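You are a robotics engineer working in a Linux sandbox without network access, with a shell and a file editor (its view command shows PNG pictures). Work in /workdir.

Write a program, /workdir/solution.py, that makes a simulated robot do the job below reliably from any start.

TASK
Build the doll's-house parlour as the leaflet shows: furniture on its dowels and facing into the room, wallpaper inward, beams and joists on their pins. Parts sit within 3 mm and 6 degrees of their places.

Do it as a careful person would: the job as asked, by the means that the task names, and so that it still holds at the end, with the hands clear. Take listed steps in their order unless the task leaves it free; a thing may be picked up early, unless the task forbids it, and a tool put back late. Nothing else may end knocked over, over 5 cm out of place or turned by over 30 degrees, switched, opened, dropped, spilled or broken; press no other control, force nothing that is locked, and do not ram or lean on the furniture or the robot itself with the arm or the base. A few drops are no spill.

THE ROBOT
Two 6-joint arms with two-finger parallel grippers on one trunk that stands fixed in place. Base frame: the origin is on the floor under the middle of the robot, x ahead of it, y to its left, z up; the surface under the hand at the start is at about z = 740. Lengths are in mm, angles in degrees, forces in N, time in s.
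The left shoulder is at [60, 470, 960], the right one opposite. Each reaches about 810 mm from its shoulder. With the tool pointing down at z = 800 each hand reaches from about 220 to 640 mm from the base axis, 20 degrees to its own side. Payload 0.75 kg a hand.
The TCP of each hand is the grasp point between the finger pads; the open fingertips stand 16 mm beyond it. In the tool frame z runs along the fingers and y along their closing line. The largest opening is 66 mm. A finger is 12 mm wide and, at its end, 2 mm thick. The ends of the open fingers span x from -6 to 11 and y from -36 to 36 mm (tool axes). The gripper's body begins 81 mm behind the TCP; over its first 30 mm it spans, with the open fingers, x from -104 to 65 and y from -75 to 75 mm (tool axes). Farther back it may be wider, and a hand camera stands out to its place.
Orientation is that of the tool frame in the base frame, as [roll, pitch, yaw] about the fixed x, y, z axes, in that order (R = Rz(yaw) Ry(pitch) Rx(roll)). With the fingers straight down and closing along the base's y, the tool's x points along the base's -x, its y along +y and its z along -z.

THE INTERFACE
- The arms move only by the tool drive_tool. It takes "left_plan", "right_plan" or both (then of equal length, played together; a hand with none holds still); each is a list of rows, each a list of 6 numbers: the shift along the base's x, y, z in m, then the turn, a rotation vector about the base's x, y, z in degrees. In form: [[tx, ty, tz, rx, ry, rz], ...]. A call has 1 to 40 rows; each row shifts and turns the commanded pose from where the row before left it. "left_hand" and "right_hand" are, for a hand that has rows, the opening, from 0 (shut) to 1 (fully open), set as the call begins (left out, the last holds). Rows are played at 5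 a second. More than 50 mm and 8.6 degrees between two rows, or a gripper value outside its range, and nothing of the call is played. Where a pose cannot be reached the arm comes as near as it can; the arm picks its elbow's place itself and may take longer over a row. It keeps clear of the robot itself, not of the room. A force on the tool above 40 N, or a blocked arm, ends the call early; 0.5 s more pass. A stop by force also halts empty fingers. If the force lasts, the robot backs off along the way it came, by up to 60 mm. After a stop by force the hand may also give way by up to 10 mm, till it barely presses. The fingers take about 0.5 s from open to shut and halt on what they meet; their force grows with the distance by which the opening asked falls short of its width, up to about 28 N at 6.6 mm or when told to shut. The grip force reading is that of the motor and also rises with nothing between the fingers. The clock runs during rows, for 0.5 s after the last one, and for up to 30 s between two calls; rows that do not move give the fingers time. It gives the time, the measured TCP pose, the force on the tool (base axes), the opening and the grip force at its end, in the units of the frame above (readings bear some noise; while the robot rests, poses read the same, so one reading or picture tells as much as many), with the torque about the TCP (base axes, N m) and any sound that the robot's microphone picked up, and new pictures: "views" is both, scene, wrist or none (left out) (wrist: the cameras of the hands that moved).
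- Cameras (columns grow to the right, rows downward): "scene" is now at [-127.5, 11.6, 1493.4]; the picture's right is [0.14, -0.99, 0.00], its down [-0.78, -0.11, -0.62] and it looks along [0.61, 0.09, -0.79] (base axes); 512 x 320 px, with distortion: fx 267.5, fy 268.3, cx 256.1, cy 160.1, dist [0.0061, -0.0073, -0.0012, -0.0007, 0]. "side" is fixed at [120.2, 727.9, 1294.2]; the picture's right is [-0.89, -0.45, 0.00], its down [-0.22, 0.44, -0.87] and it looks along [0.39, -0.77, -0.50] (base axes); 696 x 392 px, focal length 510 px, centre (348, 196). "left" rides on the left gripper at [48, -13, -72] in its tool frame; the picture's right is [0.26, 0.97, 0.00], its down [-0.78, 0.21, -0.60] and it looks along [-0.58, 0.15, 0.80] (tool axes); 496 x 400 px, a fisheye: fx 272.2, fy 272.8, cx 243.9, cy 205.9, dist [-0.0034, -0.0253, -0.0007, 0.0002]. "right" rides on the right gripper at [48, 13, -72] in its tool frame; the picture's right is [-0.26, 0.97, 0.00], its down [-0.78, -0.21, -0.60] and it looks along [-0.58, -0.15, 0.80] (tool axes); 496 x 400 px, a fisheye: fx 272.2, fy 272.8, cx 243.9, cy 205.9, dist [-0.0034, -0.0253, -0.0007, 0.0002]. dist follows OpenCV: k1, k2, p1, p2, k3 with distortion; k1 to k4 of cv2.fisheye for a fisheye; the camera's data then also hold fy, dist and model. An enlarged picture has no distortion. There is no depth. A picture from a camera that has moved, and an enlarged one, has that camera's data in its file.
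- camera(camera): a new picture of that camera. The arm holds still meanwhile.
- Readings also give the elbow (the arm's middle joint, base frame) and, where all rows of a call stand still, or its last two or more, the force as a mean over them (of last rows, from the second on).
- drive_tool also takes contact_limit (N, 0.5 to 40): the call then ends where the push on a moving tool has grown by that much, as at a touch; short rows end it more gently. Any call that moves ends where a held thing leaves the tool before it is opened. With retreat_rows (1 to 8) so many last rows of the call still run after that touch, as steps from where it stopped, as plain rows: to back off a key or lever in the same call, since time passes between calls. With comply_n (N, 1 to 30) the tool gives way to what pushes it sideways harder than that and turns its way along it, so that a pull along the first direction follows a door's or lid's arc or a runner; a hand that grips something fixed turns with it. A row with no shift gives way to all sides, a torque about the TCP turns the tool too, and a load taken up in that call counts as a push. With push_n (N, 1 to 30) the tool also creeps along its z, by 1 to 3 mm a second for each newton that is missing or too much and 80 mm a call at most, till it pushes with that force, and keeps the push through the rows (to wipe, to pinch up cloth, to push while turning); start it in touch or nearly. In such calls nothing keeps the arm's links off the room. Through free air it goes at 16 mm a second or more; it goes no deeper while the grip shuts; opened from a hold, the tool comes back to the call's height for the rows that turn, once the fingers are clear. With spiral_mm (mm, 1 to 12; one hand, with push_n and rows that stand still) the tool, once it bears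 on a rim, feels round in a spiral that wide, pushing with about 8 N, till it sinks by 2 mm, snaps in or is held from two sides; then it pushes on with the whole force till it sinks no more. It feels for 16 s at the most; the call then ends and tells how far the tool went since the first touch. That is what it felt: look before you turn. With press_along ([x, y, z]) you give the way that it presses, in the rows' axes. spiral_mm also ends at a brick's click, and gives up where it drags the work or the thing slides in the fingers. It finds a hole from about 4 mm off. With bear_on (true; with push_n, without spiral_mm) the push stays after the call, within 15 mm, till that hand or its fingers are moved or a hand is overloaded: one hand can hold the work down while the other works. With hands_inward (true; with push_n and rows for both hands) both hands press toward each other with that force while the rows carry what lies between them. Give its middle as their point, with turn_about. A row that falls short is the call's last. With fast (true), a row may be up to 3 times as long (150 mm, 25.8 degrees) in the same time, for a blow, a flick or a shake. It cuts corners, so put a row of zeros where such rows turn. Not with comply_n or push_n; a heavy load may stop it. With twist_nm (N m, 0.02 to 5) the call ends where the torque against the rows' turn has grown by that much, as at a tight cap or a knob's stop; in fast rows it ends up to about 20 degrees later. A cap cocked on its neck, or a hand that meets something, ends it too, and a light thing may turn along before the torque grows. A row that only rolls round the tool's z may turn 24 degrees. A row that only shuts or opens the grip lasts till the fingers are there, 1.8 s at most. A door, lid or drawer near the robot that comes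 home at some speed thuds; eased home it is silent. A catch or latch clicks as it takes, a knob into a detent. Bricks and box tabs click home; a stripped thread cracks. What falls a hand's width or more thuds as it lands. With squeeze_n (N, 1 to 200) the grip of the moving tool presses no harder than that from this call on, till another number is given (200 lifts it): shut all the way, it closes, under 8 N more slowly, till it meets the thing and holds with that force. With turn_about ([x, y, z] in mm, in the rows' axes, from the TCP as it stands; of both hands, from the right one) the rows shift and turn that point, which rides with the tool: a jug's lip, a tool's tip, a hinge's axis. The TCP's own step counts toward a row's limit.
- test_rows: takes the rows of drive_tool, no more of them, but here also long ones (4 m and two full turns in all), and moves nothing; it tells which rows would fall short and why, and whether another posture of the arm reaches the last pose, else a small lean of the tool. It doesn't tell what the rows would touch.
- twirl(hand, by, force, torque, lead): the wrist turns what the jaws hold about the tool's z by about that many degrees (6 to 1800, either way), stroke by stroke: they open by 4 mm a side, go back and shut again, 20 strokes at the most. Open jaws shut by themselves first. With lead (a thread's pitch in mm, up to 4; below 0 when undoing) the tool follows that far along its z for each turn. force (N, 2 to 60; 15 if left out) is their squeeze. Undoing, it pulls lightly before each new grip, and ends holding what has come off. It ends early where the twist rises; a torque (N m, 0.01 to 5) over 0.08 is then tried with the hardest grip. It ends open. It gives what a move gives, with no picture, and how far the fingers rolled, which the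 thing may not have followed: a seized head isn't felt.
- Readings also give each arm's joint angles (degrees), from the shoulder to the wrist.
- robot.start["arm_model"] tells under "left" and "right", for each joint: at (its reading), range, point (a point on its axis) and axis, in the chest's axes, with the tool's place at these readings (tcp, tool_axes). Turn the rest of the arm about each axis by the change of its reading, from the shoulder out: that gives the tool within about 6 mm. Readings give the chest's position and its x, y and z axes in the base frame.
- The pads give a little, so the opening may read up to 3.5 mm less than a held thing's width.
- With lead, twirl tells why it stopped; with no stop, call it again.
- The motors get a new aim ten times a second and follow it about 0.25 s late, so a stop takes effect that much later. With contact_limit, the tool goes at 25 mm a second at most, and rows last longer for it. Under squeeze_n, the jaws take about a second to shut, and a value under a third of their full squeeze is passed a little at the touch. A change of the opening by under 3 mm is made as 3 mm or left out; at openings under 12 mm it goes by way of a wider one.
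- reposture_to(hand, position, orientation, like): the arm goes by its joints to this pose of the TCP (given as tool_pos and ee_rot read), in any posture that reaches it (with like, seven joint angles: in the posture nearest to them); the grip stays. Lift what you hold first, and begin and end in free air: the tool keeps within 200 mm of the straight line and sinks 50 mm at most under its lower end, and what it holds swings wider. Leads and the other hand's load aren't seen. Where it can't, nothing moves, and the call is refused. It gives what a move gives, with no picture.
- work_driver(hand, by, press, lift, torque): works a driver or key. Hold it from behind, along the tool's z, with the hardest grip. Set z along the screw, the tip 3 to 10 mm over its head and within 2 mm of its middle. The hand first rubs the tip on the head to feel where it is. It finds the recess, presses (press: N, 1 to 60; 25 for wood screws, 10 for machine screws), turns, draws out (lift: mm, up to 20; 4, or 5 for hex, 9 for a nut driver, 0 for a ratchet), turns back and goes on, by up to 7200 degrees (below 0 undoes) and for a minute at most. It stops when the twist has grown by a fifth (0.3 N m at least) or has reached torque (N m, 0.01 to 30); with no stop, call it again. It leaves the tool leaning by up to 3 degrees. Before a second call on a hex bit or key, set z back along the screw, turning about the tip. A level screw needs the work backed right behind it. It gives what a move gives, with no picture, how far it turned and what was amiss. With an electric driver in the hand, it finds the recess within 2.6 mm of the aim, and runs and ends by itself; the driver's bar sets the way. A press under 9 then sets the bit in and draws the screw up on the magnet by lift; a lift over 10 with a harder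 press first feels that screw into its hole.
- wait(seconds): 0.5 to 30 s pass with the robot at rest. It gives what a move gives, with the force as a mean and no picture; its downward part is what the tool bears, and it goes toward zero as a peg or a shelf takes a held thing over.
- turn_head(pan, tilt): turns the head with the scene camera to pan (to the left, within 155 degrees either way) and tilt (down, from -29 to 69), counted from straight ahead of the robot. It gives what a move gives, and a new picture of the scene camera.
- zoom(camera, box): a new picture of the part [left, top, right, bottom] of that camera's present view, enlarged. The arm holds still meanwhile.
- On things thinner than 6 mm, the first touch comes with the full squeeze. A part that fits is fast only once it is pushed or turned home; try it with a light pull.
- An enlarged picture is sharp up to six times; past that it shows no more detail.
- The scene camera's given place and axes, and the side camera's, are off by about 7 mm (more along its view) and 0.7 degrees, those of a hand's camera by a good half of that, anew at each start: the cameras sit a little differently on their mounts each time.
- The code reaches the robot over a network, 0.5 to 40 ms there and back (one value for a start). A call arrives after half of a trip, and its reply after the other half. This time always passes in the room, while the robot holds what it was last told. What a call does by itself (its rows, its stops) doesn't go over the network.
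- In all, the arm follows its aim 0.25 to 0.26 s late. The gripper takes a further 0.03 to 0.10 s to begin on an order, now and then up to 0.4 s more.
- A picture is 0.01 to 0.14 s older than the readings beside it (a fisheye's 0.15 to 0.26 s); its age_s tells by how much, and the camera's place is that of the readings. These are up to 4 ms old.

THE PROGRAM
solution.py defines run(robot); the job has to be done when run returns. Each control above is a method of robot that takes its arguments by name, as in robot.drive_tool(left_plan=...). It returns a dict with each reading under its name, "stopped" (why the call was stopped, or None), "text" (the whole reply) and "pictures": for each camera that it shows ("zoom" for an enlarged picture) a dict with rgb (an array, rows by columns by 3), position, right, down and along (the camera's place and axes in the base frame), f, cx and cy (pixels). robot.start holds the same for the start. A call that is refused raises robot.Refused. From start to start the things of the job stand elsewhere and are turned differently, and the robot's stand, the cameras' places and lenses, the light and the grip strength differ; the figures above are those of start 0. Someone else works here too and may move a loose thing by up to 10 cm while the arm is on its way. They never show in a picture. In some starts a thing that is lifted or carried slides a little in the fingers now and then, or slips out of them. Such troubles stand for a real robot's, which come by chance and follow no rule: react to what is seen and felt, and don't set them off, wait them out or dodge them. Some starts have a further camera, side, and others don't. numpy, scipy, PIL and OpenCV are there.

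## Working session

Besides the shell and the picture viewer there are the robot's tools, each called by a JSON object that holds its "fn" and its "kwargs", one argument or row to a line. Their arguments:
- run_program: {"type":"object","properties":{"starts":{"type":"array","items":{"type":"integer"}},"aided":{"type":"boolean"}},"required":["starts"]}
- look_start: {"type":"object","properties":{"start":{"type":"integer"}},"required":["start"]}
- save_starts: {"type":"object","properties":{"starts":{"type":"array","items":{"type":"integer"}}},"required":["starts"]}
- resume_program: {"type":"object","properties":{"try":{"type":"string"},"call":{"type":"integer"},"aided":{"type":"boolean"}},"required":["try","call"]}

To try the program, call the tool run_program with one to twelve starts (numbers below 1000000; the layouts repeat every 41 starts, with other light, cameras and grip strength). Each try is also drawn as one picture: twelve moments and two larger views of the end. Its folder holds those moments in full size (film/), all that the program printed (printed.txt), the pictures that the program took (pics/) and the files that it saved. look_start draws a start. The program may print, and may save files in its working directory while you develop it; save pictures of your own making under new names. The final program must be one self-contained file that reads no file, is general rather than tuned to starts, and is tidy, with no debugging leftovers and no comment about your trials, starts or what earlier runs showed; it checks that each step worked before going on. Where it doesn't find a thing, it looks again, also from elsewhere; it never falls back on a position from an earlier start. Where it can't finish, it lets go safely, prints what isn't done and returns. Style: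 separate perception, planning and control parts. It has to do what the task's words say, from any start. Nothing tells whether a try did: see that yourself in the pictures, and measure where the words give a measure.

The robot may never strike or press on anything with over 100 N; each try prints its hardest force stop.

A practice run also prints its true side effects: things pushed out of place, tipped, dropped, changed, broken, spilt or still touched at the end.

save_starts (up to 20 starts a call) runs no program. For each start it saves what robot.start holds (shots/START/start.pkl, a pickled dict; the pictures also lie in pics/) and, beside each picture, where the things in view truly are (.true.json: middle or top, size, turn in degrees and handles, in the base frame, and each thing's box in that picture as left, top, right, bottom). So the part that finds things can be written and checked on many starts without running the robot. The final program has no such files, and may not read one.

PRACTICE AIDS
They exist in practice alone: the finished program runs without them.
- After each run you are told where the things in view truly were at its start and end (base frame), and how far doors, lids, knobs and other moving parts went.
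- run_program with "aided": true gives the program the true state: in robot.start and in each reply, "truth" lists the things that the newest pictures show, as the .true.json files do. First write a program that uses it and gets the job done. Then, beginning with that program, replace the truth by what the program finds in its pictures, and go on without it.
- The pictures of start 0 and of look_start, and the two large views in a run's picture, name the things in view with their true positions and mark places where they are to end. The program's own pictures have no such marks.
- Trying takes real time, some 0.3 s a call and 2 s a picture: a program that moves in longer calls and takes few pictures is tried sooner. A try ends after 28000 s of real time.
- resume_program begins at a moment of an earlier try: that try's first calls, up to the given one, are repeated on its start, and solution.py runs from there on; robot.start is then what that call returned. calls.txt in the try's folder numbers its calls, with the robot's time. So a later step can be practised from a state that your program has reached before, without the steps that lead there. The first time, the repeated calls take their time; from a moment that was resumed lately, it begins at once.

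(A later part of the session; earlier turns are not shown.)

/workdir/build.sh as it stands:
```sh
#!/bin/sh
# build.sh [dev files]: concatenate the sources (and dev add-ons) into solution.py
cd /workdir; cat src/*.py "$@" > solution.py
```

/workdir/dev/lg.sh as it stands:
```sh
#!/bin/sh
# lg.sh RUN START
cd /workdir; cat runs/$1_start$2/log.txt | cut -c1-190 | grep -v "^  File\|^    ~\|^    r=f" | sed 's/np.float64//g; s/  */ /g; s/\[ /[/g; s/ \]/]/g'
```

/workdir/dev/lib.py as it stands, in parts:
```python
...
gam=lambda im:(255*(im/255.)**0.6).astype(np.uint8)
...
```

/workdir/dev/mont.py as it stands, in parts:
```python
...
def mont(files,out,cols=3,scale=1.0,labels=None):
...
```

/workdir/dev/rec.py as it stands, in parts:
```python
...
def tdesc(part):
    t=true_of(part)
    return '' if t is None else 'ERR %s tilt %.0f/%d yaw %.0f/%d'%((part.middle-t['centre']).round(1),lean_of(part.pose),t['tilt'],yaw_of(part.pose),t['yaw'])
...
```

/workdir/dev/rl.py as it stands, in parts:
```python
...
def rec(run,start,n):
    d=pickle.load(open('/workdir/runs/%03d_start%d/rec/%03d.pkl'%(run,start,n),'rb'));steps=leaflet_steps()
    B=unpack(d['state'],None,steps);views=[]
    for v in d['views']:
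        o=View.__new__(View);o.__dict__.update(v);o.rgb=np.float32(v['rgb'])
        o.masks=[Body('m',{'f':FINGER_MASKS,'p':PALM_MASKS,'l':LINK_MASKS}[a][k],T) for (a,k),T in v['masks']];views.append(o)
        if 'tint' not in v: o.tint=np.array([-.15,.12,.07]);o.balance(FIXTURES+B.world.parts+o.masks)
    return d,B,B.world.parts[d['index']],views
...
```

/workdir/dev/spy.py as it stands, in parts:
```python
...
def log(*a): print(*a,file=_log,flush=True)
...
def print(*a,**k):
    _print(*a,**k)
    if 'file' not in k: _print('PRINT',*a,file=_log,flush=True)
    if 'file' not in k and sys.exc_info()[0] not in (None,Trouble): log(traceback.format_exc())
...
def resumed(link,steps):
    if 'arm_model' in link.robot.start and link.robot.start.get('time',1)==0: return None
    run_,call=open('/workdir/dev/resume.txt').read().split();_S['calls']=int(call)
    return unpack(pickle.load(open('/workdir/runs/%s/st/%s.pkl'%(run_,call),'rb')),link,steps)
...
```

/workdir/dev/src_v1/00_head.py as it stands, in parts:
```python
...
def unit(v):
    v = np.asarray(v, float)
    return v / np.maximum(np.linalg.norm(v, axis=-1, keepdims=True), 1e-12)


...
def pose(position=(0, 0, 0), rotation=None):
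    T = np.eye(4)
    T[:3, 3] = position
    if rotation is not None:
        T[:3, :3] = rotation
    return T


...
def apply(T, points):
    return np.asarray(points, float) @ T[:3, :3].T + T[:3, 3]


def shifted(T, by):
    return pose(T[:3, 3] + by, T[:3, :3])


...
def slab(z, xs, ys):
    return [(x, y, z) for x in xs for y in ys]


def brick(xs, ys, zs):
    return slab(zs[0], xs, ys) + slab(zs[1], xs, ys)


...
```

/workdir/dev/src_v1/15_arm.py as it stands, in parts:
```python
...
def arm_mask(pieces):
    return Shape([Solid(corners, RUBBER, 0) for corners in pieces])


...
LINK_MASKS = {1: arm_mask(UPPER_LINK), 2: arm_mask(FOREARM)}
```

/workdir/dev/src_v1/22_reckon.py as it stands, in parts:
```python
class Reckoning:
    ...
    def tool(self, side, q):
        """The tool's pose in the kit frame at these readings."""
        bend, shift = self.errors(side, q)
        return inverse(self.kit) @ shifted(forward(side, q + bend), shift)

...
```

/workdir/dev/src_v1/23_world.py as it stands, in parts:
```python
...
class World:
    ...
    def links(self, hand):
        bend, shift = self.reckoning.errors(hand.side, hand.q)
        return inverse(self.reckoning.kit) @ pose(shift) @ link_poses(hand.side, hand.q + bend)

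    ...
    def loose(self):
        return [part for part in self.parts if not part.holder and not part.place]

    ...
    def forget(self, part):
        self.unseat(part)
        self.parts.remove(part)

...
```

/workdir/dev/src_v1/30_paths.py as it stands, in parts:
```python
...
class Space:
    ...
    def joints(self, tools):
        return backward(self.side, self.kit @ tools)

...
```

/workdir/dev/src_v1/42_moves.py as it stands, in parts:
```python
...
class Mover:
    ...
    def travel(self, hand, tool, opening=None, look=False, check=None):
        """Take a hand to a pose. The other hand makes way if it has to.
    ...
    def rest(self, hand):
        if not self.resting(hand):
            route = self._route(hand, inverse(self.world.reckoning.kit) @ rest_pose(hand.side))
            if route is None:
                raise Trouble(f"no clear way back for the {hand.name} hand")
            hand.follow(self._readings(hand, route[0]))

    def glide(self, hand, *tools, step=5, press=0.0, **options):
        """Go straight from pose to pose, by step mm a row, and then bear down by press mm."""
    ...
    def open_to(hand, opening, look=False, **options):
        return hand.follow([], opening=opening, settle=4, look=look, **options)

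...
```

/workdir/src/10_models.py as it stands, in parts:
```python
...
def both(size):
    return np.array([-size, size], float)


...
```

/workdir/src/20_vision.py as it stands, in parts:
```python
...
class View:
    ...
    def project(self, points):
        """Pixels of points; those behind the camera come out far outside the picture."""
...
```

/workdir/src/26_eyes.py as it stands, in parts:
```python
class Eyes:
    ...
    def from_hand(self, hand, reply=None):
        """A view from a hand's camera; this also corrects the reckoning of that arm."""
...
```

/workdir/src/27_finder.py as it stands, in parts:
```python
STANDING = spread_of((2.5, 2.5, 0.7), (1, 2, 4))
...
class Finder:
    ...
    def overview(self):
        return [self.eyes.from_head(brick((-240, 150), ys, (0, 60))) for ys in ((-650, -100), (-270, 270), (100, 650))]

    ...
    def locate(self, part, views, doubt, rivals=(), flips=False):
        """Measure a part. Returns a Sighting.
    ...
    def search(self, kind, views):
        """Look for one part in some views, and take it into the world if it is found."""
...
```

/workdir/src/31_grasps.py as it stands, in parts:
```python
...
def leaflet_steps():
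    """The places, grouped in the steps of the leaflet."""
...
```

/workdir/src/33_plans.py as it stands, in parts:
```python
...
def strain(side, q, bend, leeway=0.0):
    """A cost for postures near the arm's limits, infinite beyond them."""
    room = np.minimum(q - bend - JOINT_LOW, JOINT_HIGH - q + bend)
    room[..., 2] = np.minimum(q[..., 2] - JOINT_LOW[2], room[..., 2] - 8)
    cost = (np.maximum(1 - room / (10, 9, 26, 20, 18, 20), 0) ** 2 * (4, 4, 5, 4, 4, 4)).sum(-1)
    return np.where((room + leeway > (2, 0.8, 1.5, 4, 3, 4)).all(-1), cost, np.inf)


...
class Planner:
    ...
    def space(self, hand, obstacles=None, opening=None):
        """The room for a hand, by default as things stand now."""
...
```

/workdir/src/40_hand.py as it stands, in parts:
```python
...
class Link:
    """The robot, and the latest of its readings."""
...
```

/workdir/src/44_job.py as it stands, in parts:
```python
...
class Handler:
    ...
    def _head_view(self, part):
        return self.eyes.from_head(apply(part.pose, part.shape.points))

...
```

```bash
cd /workdir; ls runs/029_start61/film runs/029_start61/pics | tail -22 | tr '\n' ' '; sed -n '484,502p' runs/029_start61/calls.txt | cut -c1-100; cat dev/mont.py
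```

```text
548_zoom.json 548_zoom.png 549_zoom.json 549_zoom.png 550_zoom.json 550_zoom.png 551_zoom.json 551_zoom.png 552_zoom.json 552_zoom.png 553_zoom.json 553_zoom.png 554_zoom.json 554_zoom.png 555_zoom.json 555_zoom.png 556_zoom.json 556_zoom.png 557_zoom.json 557_zoom.png 559_zoom.json 559_zoom.png 484 800.7 s drive_tool
485 802.0 s drive_tool
486 804.8 s drive_tool
487 804.9 s zoom
488 809.4 s drive_tool
489 810.9 s drive_tool
490 816.3 s drive_tool
491 817.6 s drive_tool
492 820.9 s drive_tool
493 820.9 s zoom
494 821.0 s zoom
495 821.3 s zoom
496 821.4 s zoom
497 821.4 s zoom
498 823.7 s zoom
499 829.2 s zoom
500 829.3 s zoom
501 834.6 s zoom
502 834.8 s zoom
import sys,cv2,numpy as np
def mont(files,out,cols=3,scale=1.0,labels=None):
    ims=[cv2.imread(f) if isinstance(f,str) else f for f in files]
    if scale!=1: ims=[cv2.resize(i,None,fx=scale,fy=scale,interpolation=cv2.INTER_AREA if scale<1 else cv2.INTER_CUBIC) for i in ims]
    h=max(i.shape[0] for i in ims);w=max(i.shape[1] for i in ims)
    rows=(len(ims)+cols-1)//cols
    M=np.zeros((rows*h,cols*w,3),np.uint8)
    for k,i in enumerate(ims):
        r,c=divmod(k,cols);M[r*h:r*h+i.shape[0],c*w:c*w+i.shape[1]]=i
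        lab=labels[k] if labels else (files[k].split('/')[-1] if isinstance(files[k],str) else '')
        cv2.putText(M,str(lab),(c*w+3,r*h+14),cv2.FONT_HERSHEY_SIMPLEX,0.45,(0,255,255),1)
    cv2.imwrite(out,M)
if __name__=='__main__':
    mont(sys.argv[4:],sys.argv[1],int(sys.argv[2]),float(sys.argv[3]))
```

View /workdir/runs/029_start61/film.png

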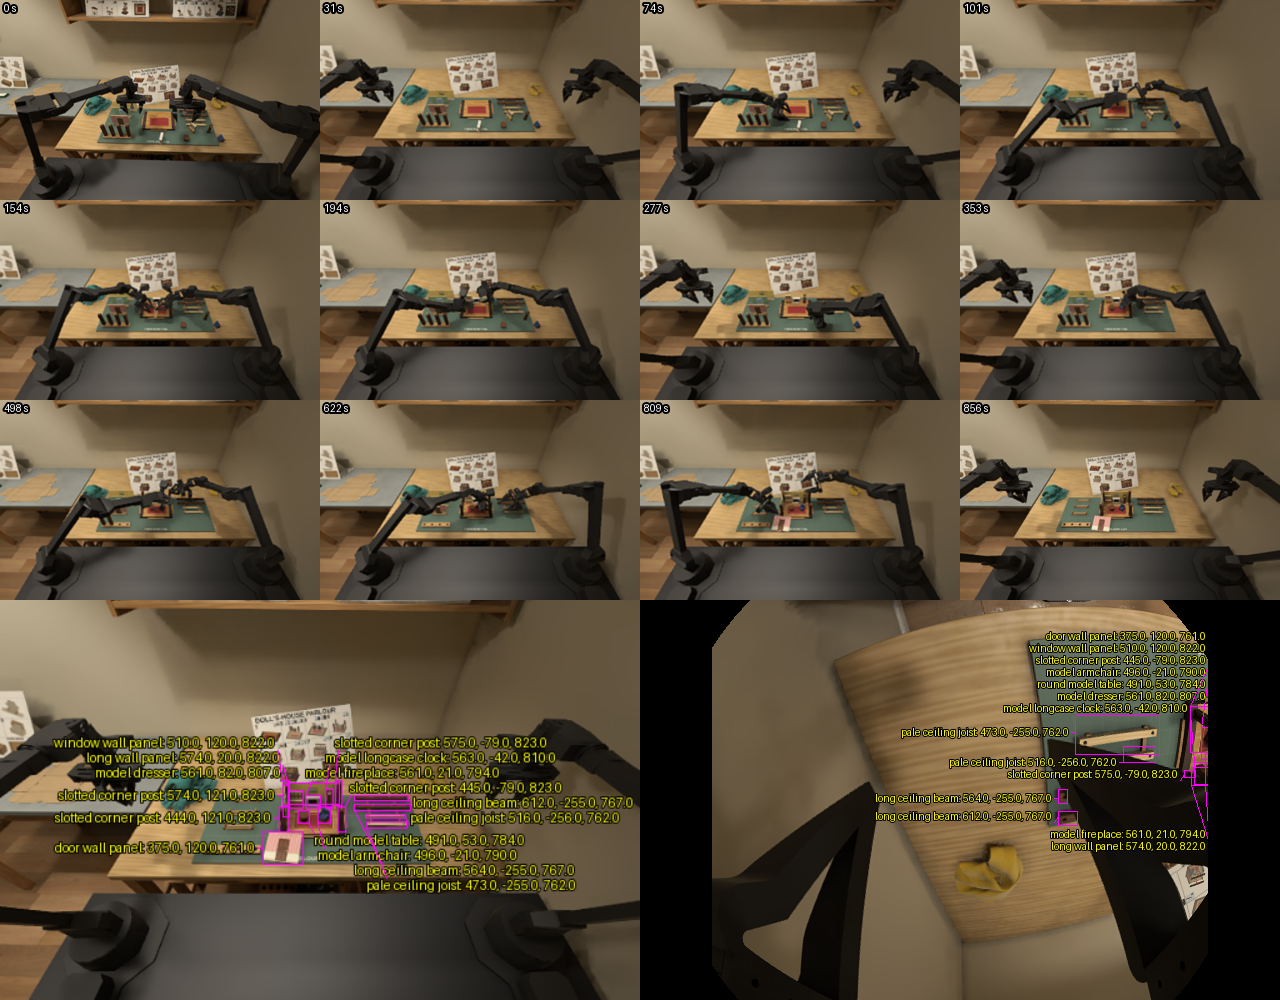

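```bash
cd /workdir; cat > dev/x7.py <<'E'

def run(robot):
    steps=_S['steps']=leaflet_steps();B=_S['B']=resumed(Link(robot),steps);w=B.world;h=w.hands[0];m=B.mover
    p=[p for p in w.loose() if p.name=='door wall'][0]
    for inset,sq in ((9,200),(14,8)):
        c=min([np.array([s*59.25,0,0]) for s in(-1,1)],key=lambda c:-apply(p.pose,c)[1]);b=unit(np.array([-np.sign(c[0]),0,1.]))
        n=Y*np.sign(-p.pose[2,1]);best=None
        for s in(1,-1):
            R=np.c_[s*b,np.cross(n,s*b),n];G=pose(c+inset*b+n*1.8-R@np.array([4.,0,16]),R)
            sp=B.planner.space(h);st=strain(1,sp.joints(p.pose@G),sp.bend);log('strain',s,st)
            if best is None or st<best[0]: best=st,G
        G=best[1]
        v=B.eyes.from_hand(h,m.travel(h,p.pose@G@pose(-35*Z),2*inset+26,look=True));B.finder.locate(p,[v,B.handler._head_view(p)],STANDING)
        for back in(12,3):
            v=B.eyes.from_hand(h,m.glide(h,p.pose@G@pose(-back*Z),look=True));B.finder.locate(p,[v],STANDING*.2)
        m.glide(h,p.pose@G,press=2)
        m.open_to(h,0,squeeze_n=sq);r=m.open_to(h,0,look=True);log(tdesc(p))
        for k in range(3):
            try: r=m.glide(h,shifted(w.tool(h),(10,20,40)[k]*Z),step=3,free=False,look=True)
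            except Trouble as t: log(t);break
            log(tdesc(p));B.handler._head_view(p)
        else:
            if h.opening>3: print('held',h.opening);return
        m.open_to(h,50,squeeze_n=200);m.rest(h);w.forget(p);p=B.finder.search('door wall',B.finder.overview())
E
echo "029_start61 498" > dev/resume.txt; echo "510 20 750" > dev/origin.txt; ./build.sh dev/spy.py dev/state.py dev/rec.py dev/x7.py
```

```text
(no output)
```

{"fn": "resume_program", "kwargs": {
  "try": "029_start61",
  "call": 498,
  "aided": true
}}

```text
start 61: the program ran to its end; ended at 876 s after 33 calls; force stops 0; side effects: none; picture: runs/030_start61/film.png
truly, at the start (base frame, mm): model fireplace middle [345.0, -1.0, 776.0], turned 170.0 degrees; model dresser middle [423.0, -214.0, 789.0], turned -144.0 degrees; model longcase clock middle [418.0, -332.0, 792.0], turned -90.0 degrees; round model table middle [355.0, -165.0, 766.0], turned 170.0 degrees; model armchair middle [364.0, -405.0, 766.0], turned 16.0 degrees; slotted corner post middle [365.0, 370.0, 819.0], turned -90.0 degrees; slotted corner post middle [365.0, 318.0, 819.0], turned -90.0 degrees; slotted corner post middle [365.0, 266.0, 819.0], turned -90.0 degrees; slotted corner post middle [365.0, 214.0, 819.0], turned -90.0 degrees; long wall panel middle [606.0, 292.0, 804.0], turned -90.0 degrees; window wall panel middle [537.0, 292.0, 804.0], turned -90.0 degrees; door wall panel middle [463.0, 292.0, 804.0], turned -90.0 degrees; long ceiling beam middle [612.0, -255.0, 767.0], turned -90.0 degrees; pale ceiling joist middle [516.0, -256.0, 762.0], turned -90.0 degrees; long ceiling beam middle [564.0, -255.0, 767.0], turned -90.0 degrees; pale ceiling joist middle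 [473.0, -255.0, 762.0], turned -90.0 degrees
truly, at the end (base frame, mm): model fireplace middle [563.0, 20.0, 794.0], turned -90.0 degrees; model dresser middle [563.0, 81.0, 807.0], turned -90.0 degrees; model longcase clock middle [564.0, -43.0, 810.0], turned -89.0 degrees; round model table middle [492.0, 53.0, 784.0], turned -55.0 degrees; model armchair middle [497.0, -21.0, 790.0], turned -125.0 degrees; slotted corner post middle [445.0, -79.0, 823.0], turned -91.0 degrees; slotted corner post middle [446.0, 121.0, 823.0], turned 88.0 degrees; slotted corner post middle [575.0, -80.0, 823.0], turned 90.0 degrees; slotted corner post middle [576.0, 120.0, 823.0], turned -90.0 degrees; long wall panel middle [575.0, 19.0, 822.0], turned -91.0 degrees; window wall panel middle [512.0, 120.0, 822.0], turned 0.0 degrees; door wall panel middle [379.0, 89.0, 762.0], turned -94.0 degrees; long ceiling beam middle [612.0, -255.0, 767.0], turned -90.0 degrees; pale ceiling joist middle [516.0, -256.0, 762.0], turned -90.0 degrees; long ceiling beam middle [564.0, -255.0, 767.0], turned -90.0 degrees; pale ceiling joist middle [474.0, -255.0, 762.0], turned -90.0 degrees
```

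```bash
cd /workdir; dev/lg.sh 030 61 | cut -c1-170; ls runs/030_start61/pics | grep png | tr '\n' ' '
```

```text
strain 1 inf
strain -1 0.0
 travel l err [-3.46 0.56 -0.72 0.22 0.28 -0.06] q [52. 23. 112. -12. 41. 8.] t 827 c499
 fit#1 door wall free d [-0.3 0.2 -0.2 -0.3 -0.6 -0.2] ('sh 0.87 b530', [123, 102]) at [-187.7 105.6 3.3] lean 80.8 yaw -96.0 ERR [0.1 -0.1 1.1] tilt 81/80 yaw -96/-96
 glide l by [5.4 0.5 -23.1] err [0.91 -1.91 0. -0.27 -0.21 0.13] F [1.5 -1.7 -1.9] op 44.1
 fit#2 door wall free d [-0.4 -0.2 0.2 0.5 0. 0.4] ('sh 0.75 b239', [128]) at [-188.1 105.4 3.5] lean 80.9 yaw -95.6 ERR [-0.3 -0. 1.3] tilt 81/80 yaw -96/-96
 glide l by [0. 1.5 -8.2] err [0.49 -0.59 1.1 -0.14 -0.09 -0.32] F [0.2 -1.2 -0.8] op 44.1
 fit#3 door wall free d [-0.3 0.1 0.1 0. -0. 0.] ('sh 0.73 b242', [123]) at [-188.4 105.5 3.6] lean 80.9 yaw -95.6 ERR [-0.6 0.2 1.4] tilt 81/80 yaw -96/-96
 glide l by [-0.4 1.3 -4.1] err [0.29 -2.38 1.69 -0.27 -0.27 -0.54] F [-0.2 -0.7 0.3] op 44.1
 open l 0 -> 0.0 grip 16.8 F [-0.2 -1.3 1.2]
 open l 0 -> 0.0 grip 16.8 F [0.7 -1.5 -0.7]
ERR [-2.6 10.2 0.4] tilt 81/80 yaw -96/-99
 glide l by [0. 0. 10.] err [1.33 -1.57 1.37 -0.43 -0.42 -0.23] F [-0.1 0.5 0.] op 0.0
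ERR [-2.6 10.2 0.4] tilt 81/80 yaw -96/-99
 glide l by [0. 0. 20.] err [0.79 -1.23 1.02 -0.23 -0.13 0.03] F [0.7 -0.8 0.4] op 0.0
ERR [-2.6 10.2 0.4] tilt 81/80 yaw -96/-99
 glide l by [0. 0. 40.] err [-0.71 0.18 -0.02 0.06 0.14 -0.05] F [-0.8 1.9 0.4] op 0.0
ERR [-2.6 10.2 0.4] tilt 81/80 yaw -96/-99
 open l 50 -> 49.9 grip 0.0 F [-1.3 -0.4 0.2]
 fit#4 door wall free d [-0.6 -0. 0.5 0.5 0.5 -2.] ('sh 0.93 b619', [199]) at [-184.7 97.6 3.1] lean 81.2 yaw -98.4 ERR [0.9 -0.4 -0.4] tilt 81/80 yaw -98/-99
 SEARCH door wall (array([-132.1, 89.6, 11.6]), 'lean 81 yaw -98') c517
strain 1 inf
strain -1 0.0
 travel l err [-2.3 0.27 -0.65 0.27 0.07 0.] q [52. 25. 109. -12. 43. 6.] t 855 c518
 fit#5 door wall free d [-0.6 0.2 0.2 -0.6 -0.6 -0.2] ('sh 0.86 b565', [134, 103]) at [-185.3 97.7 3.3] lean 80.5 yaw -98.6 ERR [0.1 -0.3 0.4] tilt 81/80 yaw -99/-99
 glide l by [4.2 1. -22.8] err [1.89 0.18 -1.03 0.24 0.02 0.] F [0. 0.4 -1.5] op 53.8
 fit#6 door wall free d [-0.3 -0.3 0. 0.3 -0.1 0.4] ('sh 0.73 b247', [138]) at [-185.6 97.4 3.4] lean 80.5 yaw -98.2 ERR [-0.2 -0.3 0.5] tilt 80/80 yaw -98/-99
 glide l by [-0.3 -0.1 -7.6] err [-0.58 1.6 -0.62 0.27 0.32 0.07] F [0.2 0.7 0.3] op 53.8
 fit#7 door wall free d [-0.2 0.1 0.4 0.2 0.2 0.1] ('sh 0.75 b256', [140]) at [-185.8 97.5 3.7] lean 80.7 yaw -98.1 ERR [-0.3 -0.2 0.7] tilt 81/80 yaw -98/-99
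 glide l by [0.4 -1.3 -1.9] err [-0.64 -0.51 -0.16 -0.18 0.14 -0.23] F [0.1 -0.1 0.] op 53.8
 open l 0 -> 15.2 grip 4.3 F [-3.4 1. -0.6]
 open l 0 -> 12.1 grip 6.3 F [-5.7 1.6 0.4]
ERR [-5.3 8.8 0.7] tilt 81/79 yaw -98/-94
 TEXT ['stopped in row 5 (left hand): the held thing left the tool; the commanded pose is now the measured one']
the left arm stopped: stopped in row 5 (left hand): the held thing left the tool; the commanded pose is now the measured one
 open l 50 -> 49.9 grip 0.0 F [1. 0. -0.5]
 fit#8 door wall free d [-0.1 0.1 0.2 -0.2 0.2 -0.1] ('sh 0.94 b662', [206]) at [-183.5 73.4 2.8] lean 80.8 yaw -94.3 ERR [0.4 0.3 -0.3] tilt 81/80 yaw -94/-94
 SEARCH door wall (array([-130.6, 69.3, 11.7]), 'lean 81 yaw -94') c531
547_zoom.png 548_left.png 549_zoom.png 550_left.png 551_left.png 554_left.png 555_left.png 556_zoom.png 557_left.png 558_zoom.png 559_left.png 560_zoom.png 563_zoom.png 564_zoom.png 565_zoom.png 566_zoom.png 567_left.png 569_zoom.png 570_left.png 571_left.png 574_left.png 575_left.png 578_zoom.png 579_zoom.png 580_zoom.png 581_zoom.png 
```

```bash
cd /workdir/dev; rm -f origin.txt; cat > t.py <<'E'
from rl import *
ims=[]
LM={1:arm_mask([slab(30,both(45),both(48))+slab(-300,both(45)-59.5,both(48))]),2:arm_mask([brick(both(30),both(34),(25,-150)),slab(-110,both(30),both(34))+brick((-60,45),both(50),(-170,-345))])}
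for a in ((29,49,2),(29,55,4),(29,61,1),(29,47,5)):
  d,B,p,views=rec(*a);v=[v for v in views if not v.fisheye][0]
  for masks in (LINK_MASKS,LM):
    im=gam(v.rgb[...,::-1].astype(np.uint8)).copy()
    for h in B.world.hands:
        L=B.world.links(h)
        for k,s in masks.items():
            for so in s.solids:
                px=v.project(apply(L[k],so.points))
                if px.min()>-3000: cv2.polylines(im,[cv2.convexHull(px.astype(np.int32))],True,(0,0,255) if k==2 else (255,0,0),1)
    ims.append(im)
mont(ims[:4],'/workdir/v/a.png',2,1.3)
E
OMP_NUM_THREADS=1 python3 t.py
```

```text
(no output)
```

View /workdir/v/a.png

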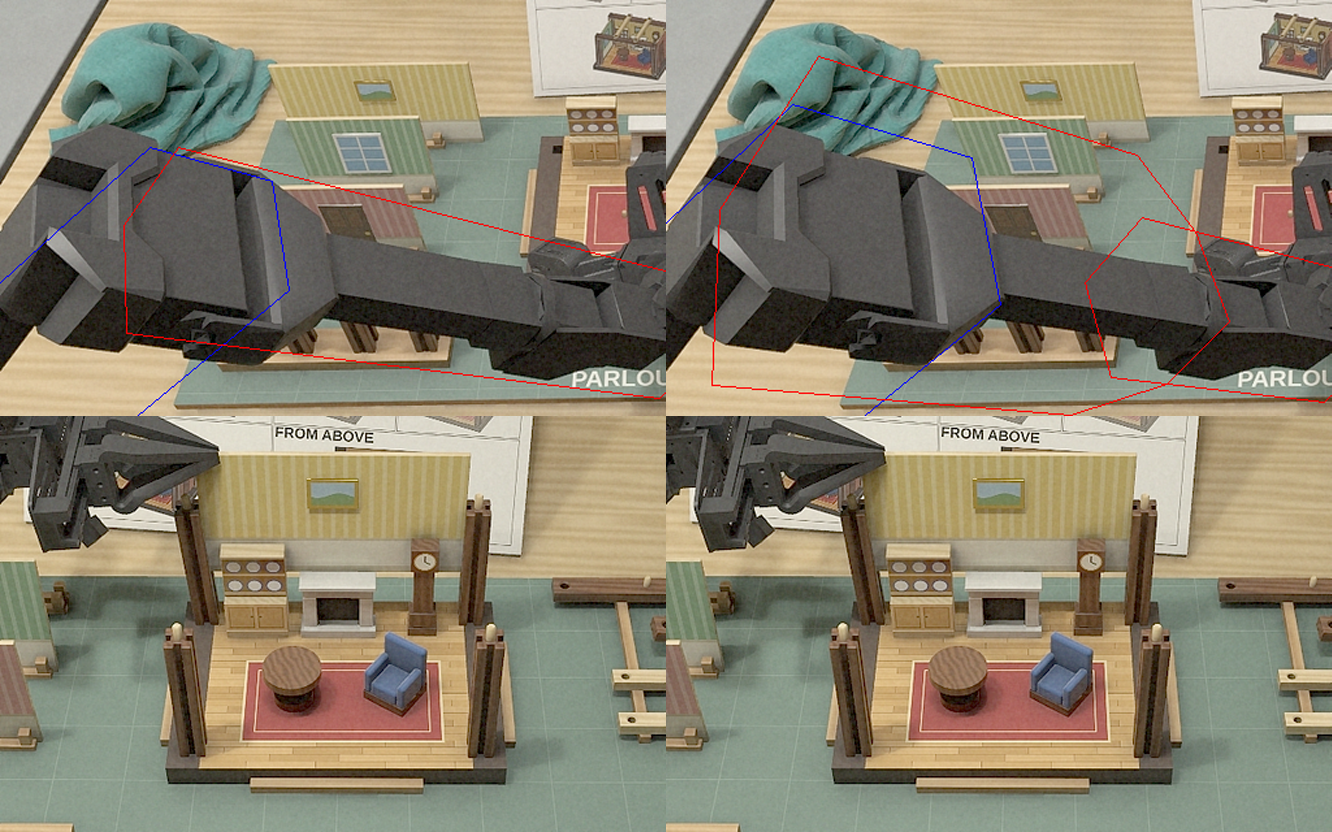

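```bash
cd /workdir; cp -r src dev/src_v2; cat dev/ed.py; cat dev/p1.py
```

```text
import re
def sub(f,a,b,n=1):
    f='/workdir/'+f;s=open(f).read(); assert a in s,(f,a); assert n==0 or s.count(a)==1,(f,a,s.count(a)); open(f,'w').write(s.replace(a,b))
def between(f,a,b,new):
    """replace from the start of a up to (not including) b"""
    f='/workdir/'+f;s=open(f).read();i=s.index(a);j=s.index(b,i+1) if b else len(s);open(f,'w').write(s[:i]+new+s[j:])
from lib import *
def world_of(s):
    w=fake_world(s);f='/workdir/dev/worlds/%d.pkl'%s
    if os.path.exists(f): w.parts=[Part(k,T,STANDING) for k,T in pickle.load(open(f,'rb'))]
    return w
def hd(h,P): return gdesc(h,P)+(' skew%d'%h.skew if h.skew else '')
if __name__=='__main__':
  only=[a for a in sys.argv[1:] if not a.isdigit()]
  for s in [int(a) for a in sys.argv[1:] if a.isdigit()]:
    w=world_of(s);pl=Planner(w);print('start',s,origin(s)[:2,3],flush=True)
    for step in leaflet_steps():
        for place in step:
            t=time.time();cands=[p for p in w.parts if p.name==place.kind and not p.place][:2];p=cands[0]
            for leg in range(3):
                if only and not any(o in place.kind for o in only): break
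                opts=[(pl.plan(p,place),p) for p in cands];ok=[o for o in opts if o[0]]
                if not ok:
                    print(' ',place.kind,'FAIL',[np.isfinite(pl.picking(h,p,True)[0]).sum() for h in w.hands],[np.isfinite(pl._finishing(h,p,place,True)).sum() for h in w.hands],flush=True);break
                P,p=min(ok,key=lambda o:o[0].cost);ch=P.holds;at=p.pose;cands=[p]
                p.holder=ch[-1].hand;p.grip=inverse(ch[-1].grasp);p.hold=ch[-1];L=pl.landing(p,P.place);p.holder=None
                if P.cost>7 or only or leg: print(' %-11s %.1f'%(place.kind,P.cost),hd(ch[0],at),'|',len(ch),'|',gdesc(ch[-1],L.seat),'e%d s%d l%d'%(L.early,L.skew,L.lean),'' if P.place is place else 'PARK %s lean %d'%(L.seat[:2,3].round(),lean_of(L.seat)),'%.0fs'%(time.time()-t),flush=True)
                if P.place is place: break
                p.pose=L.seat
            p.pose=place.pose;p.place=place;place.part=p
```

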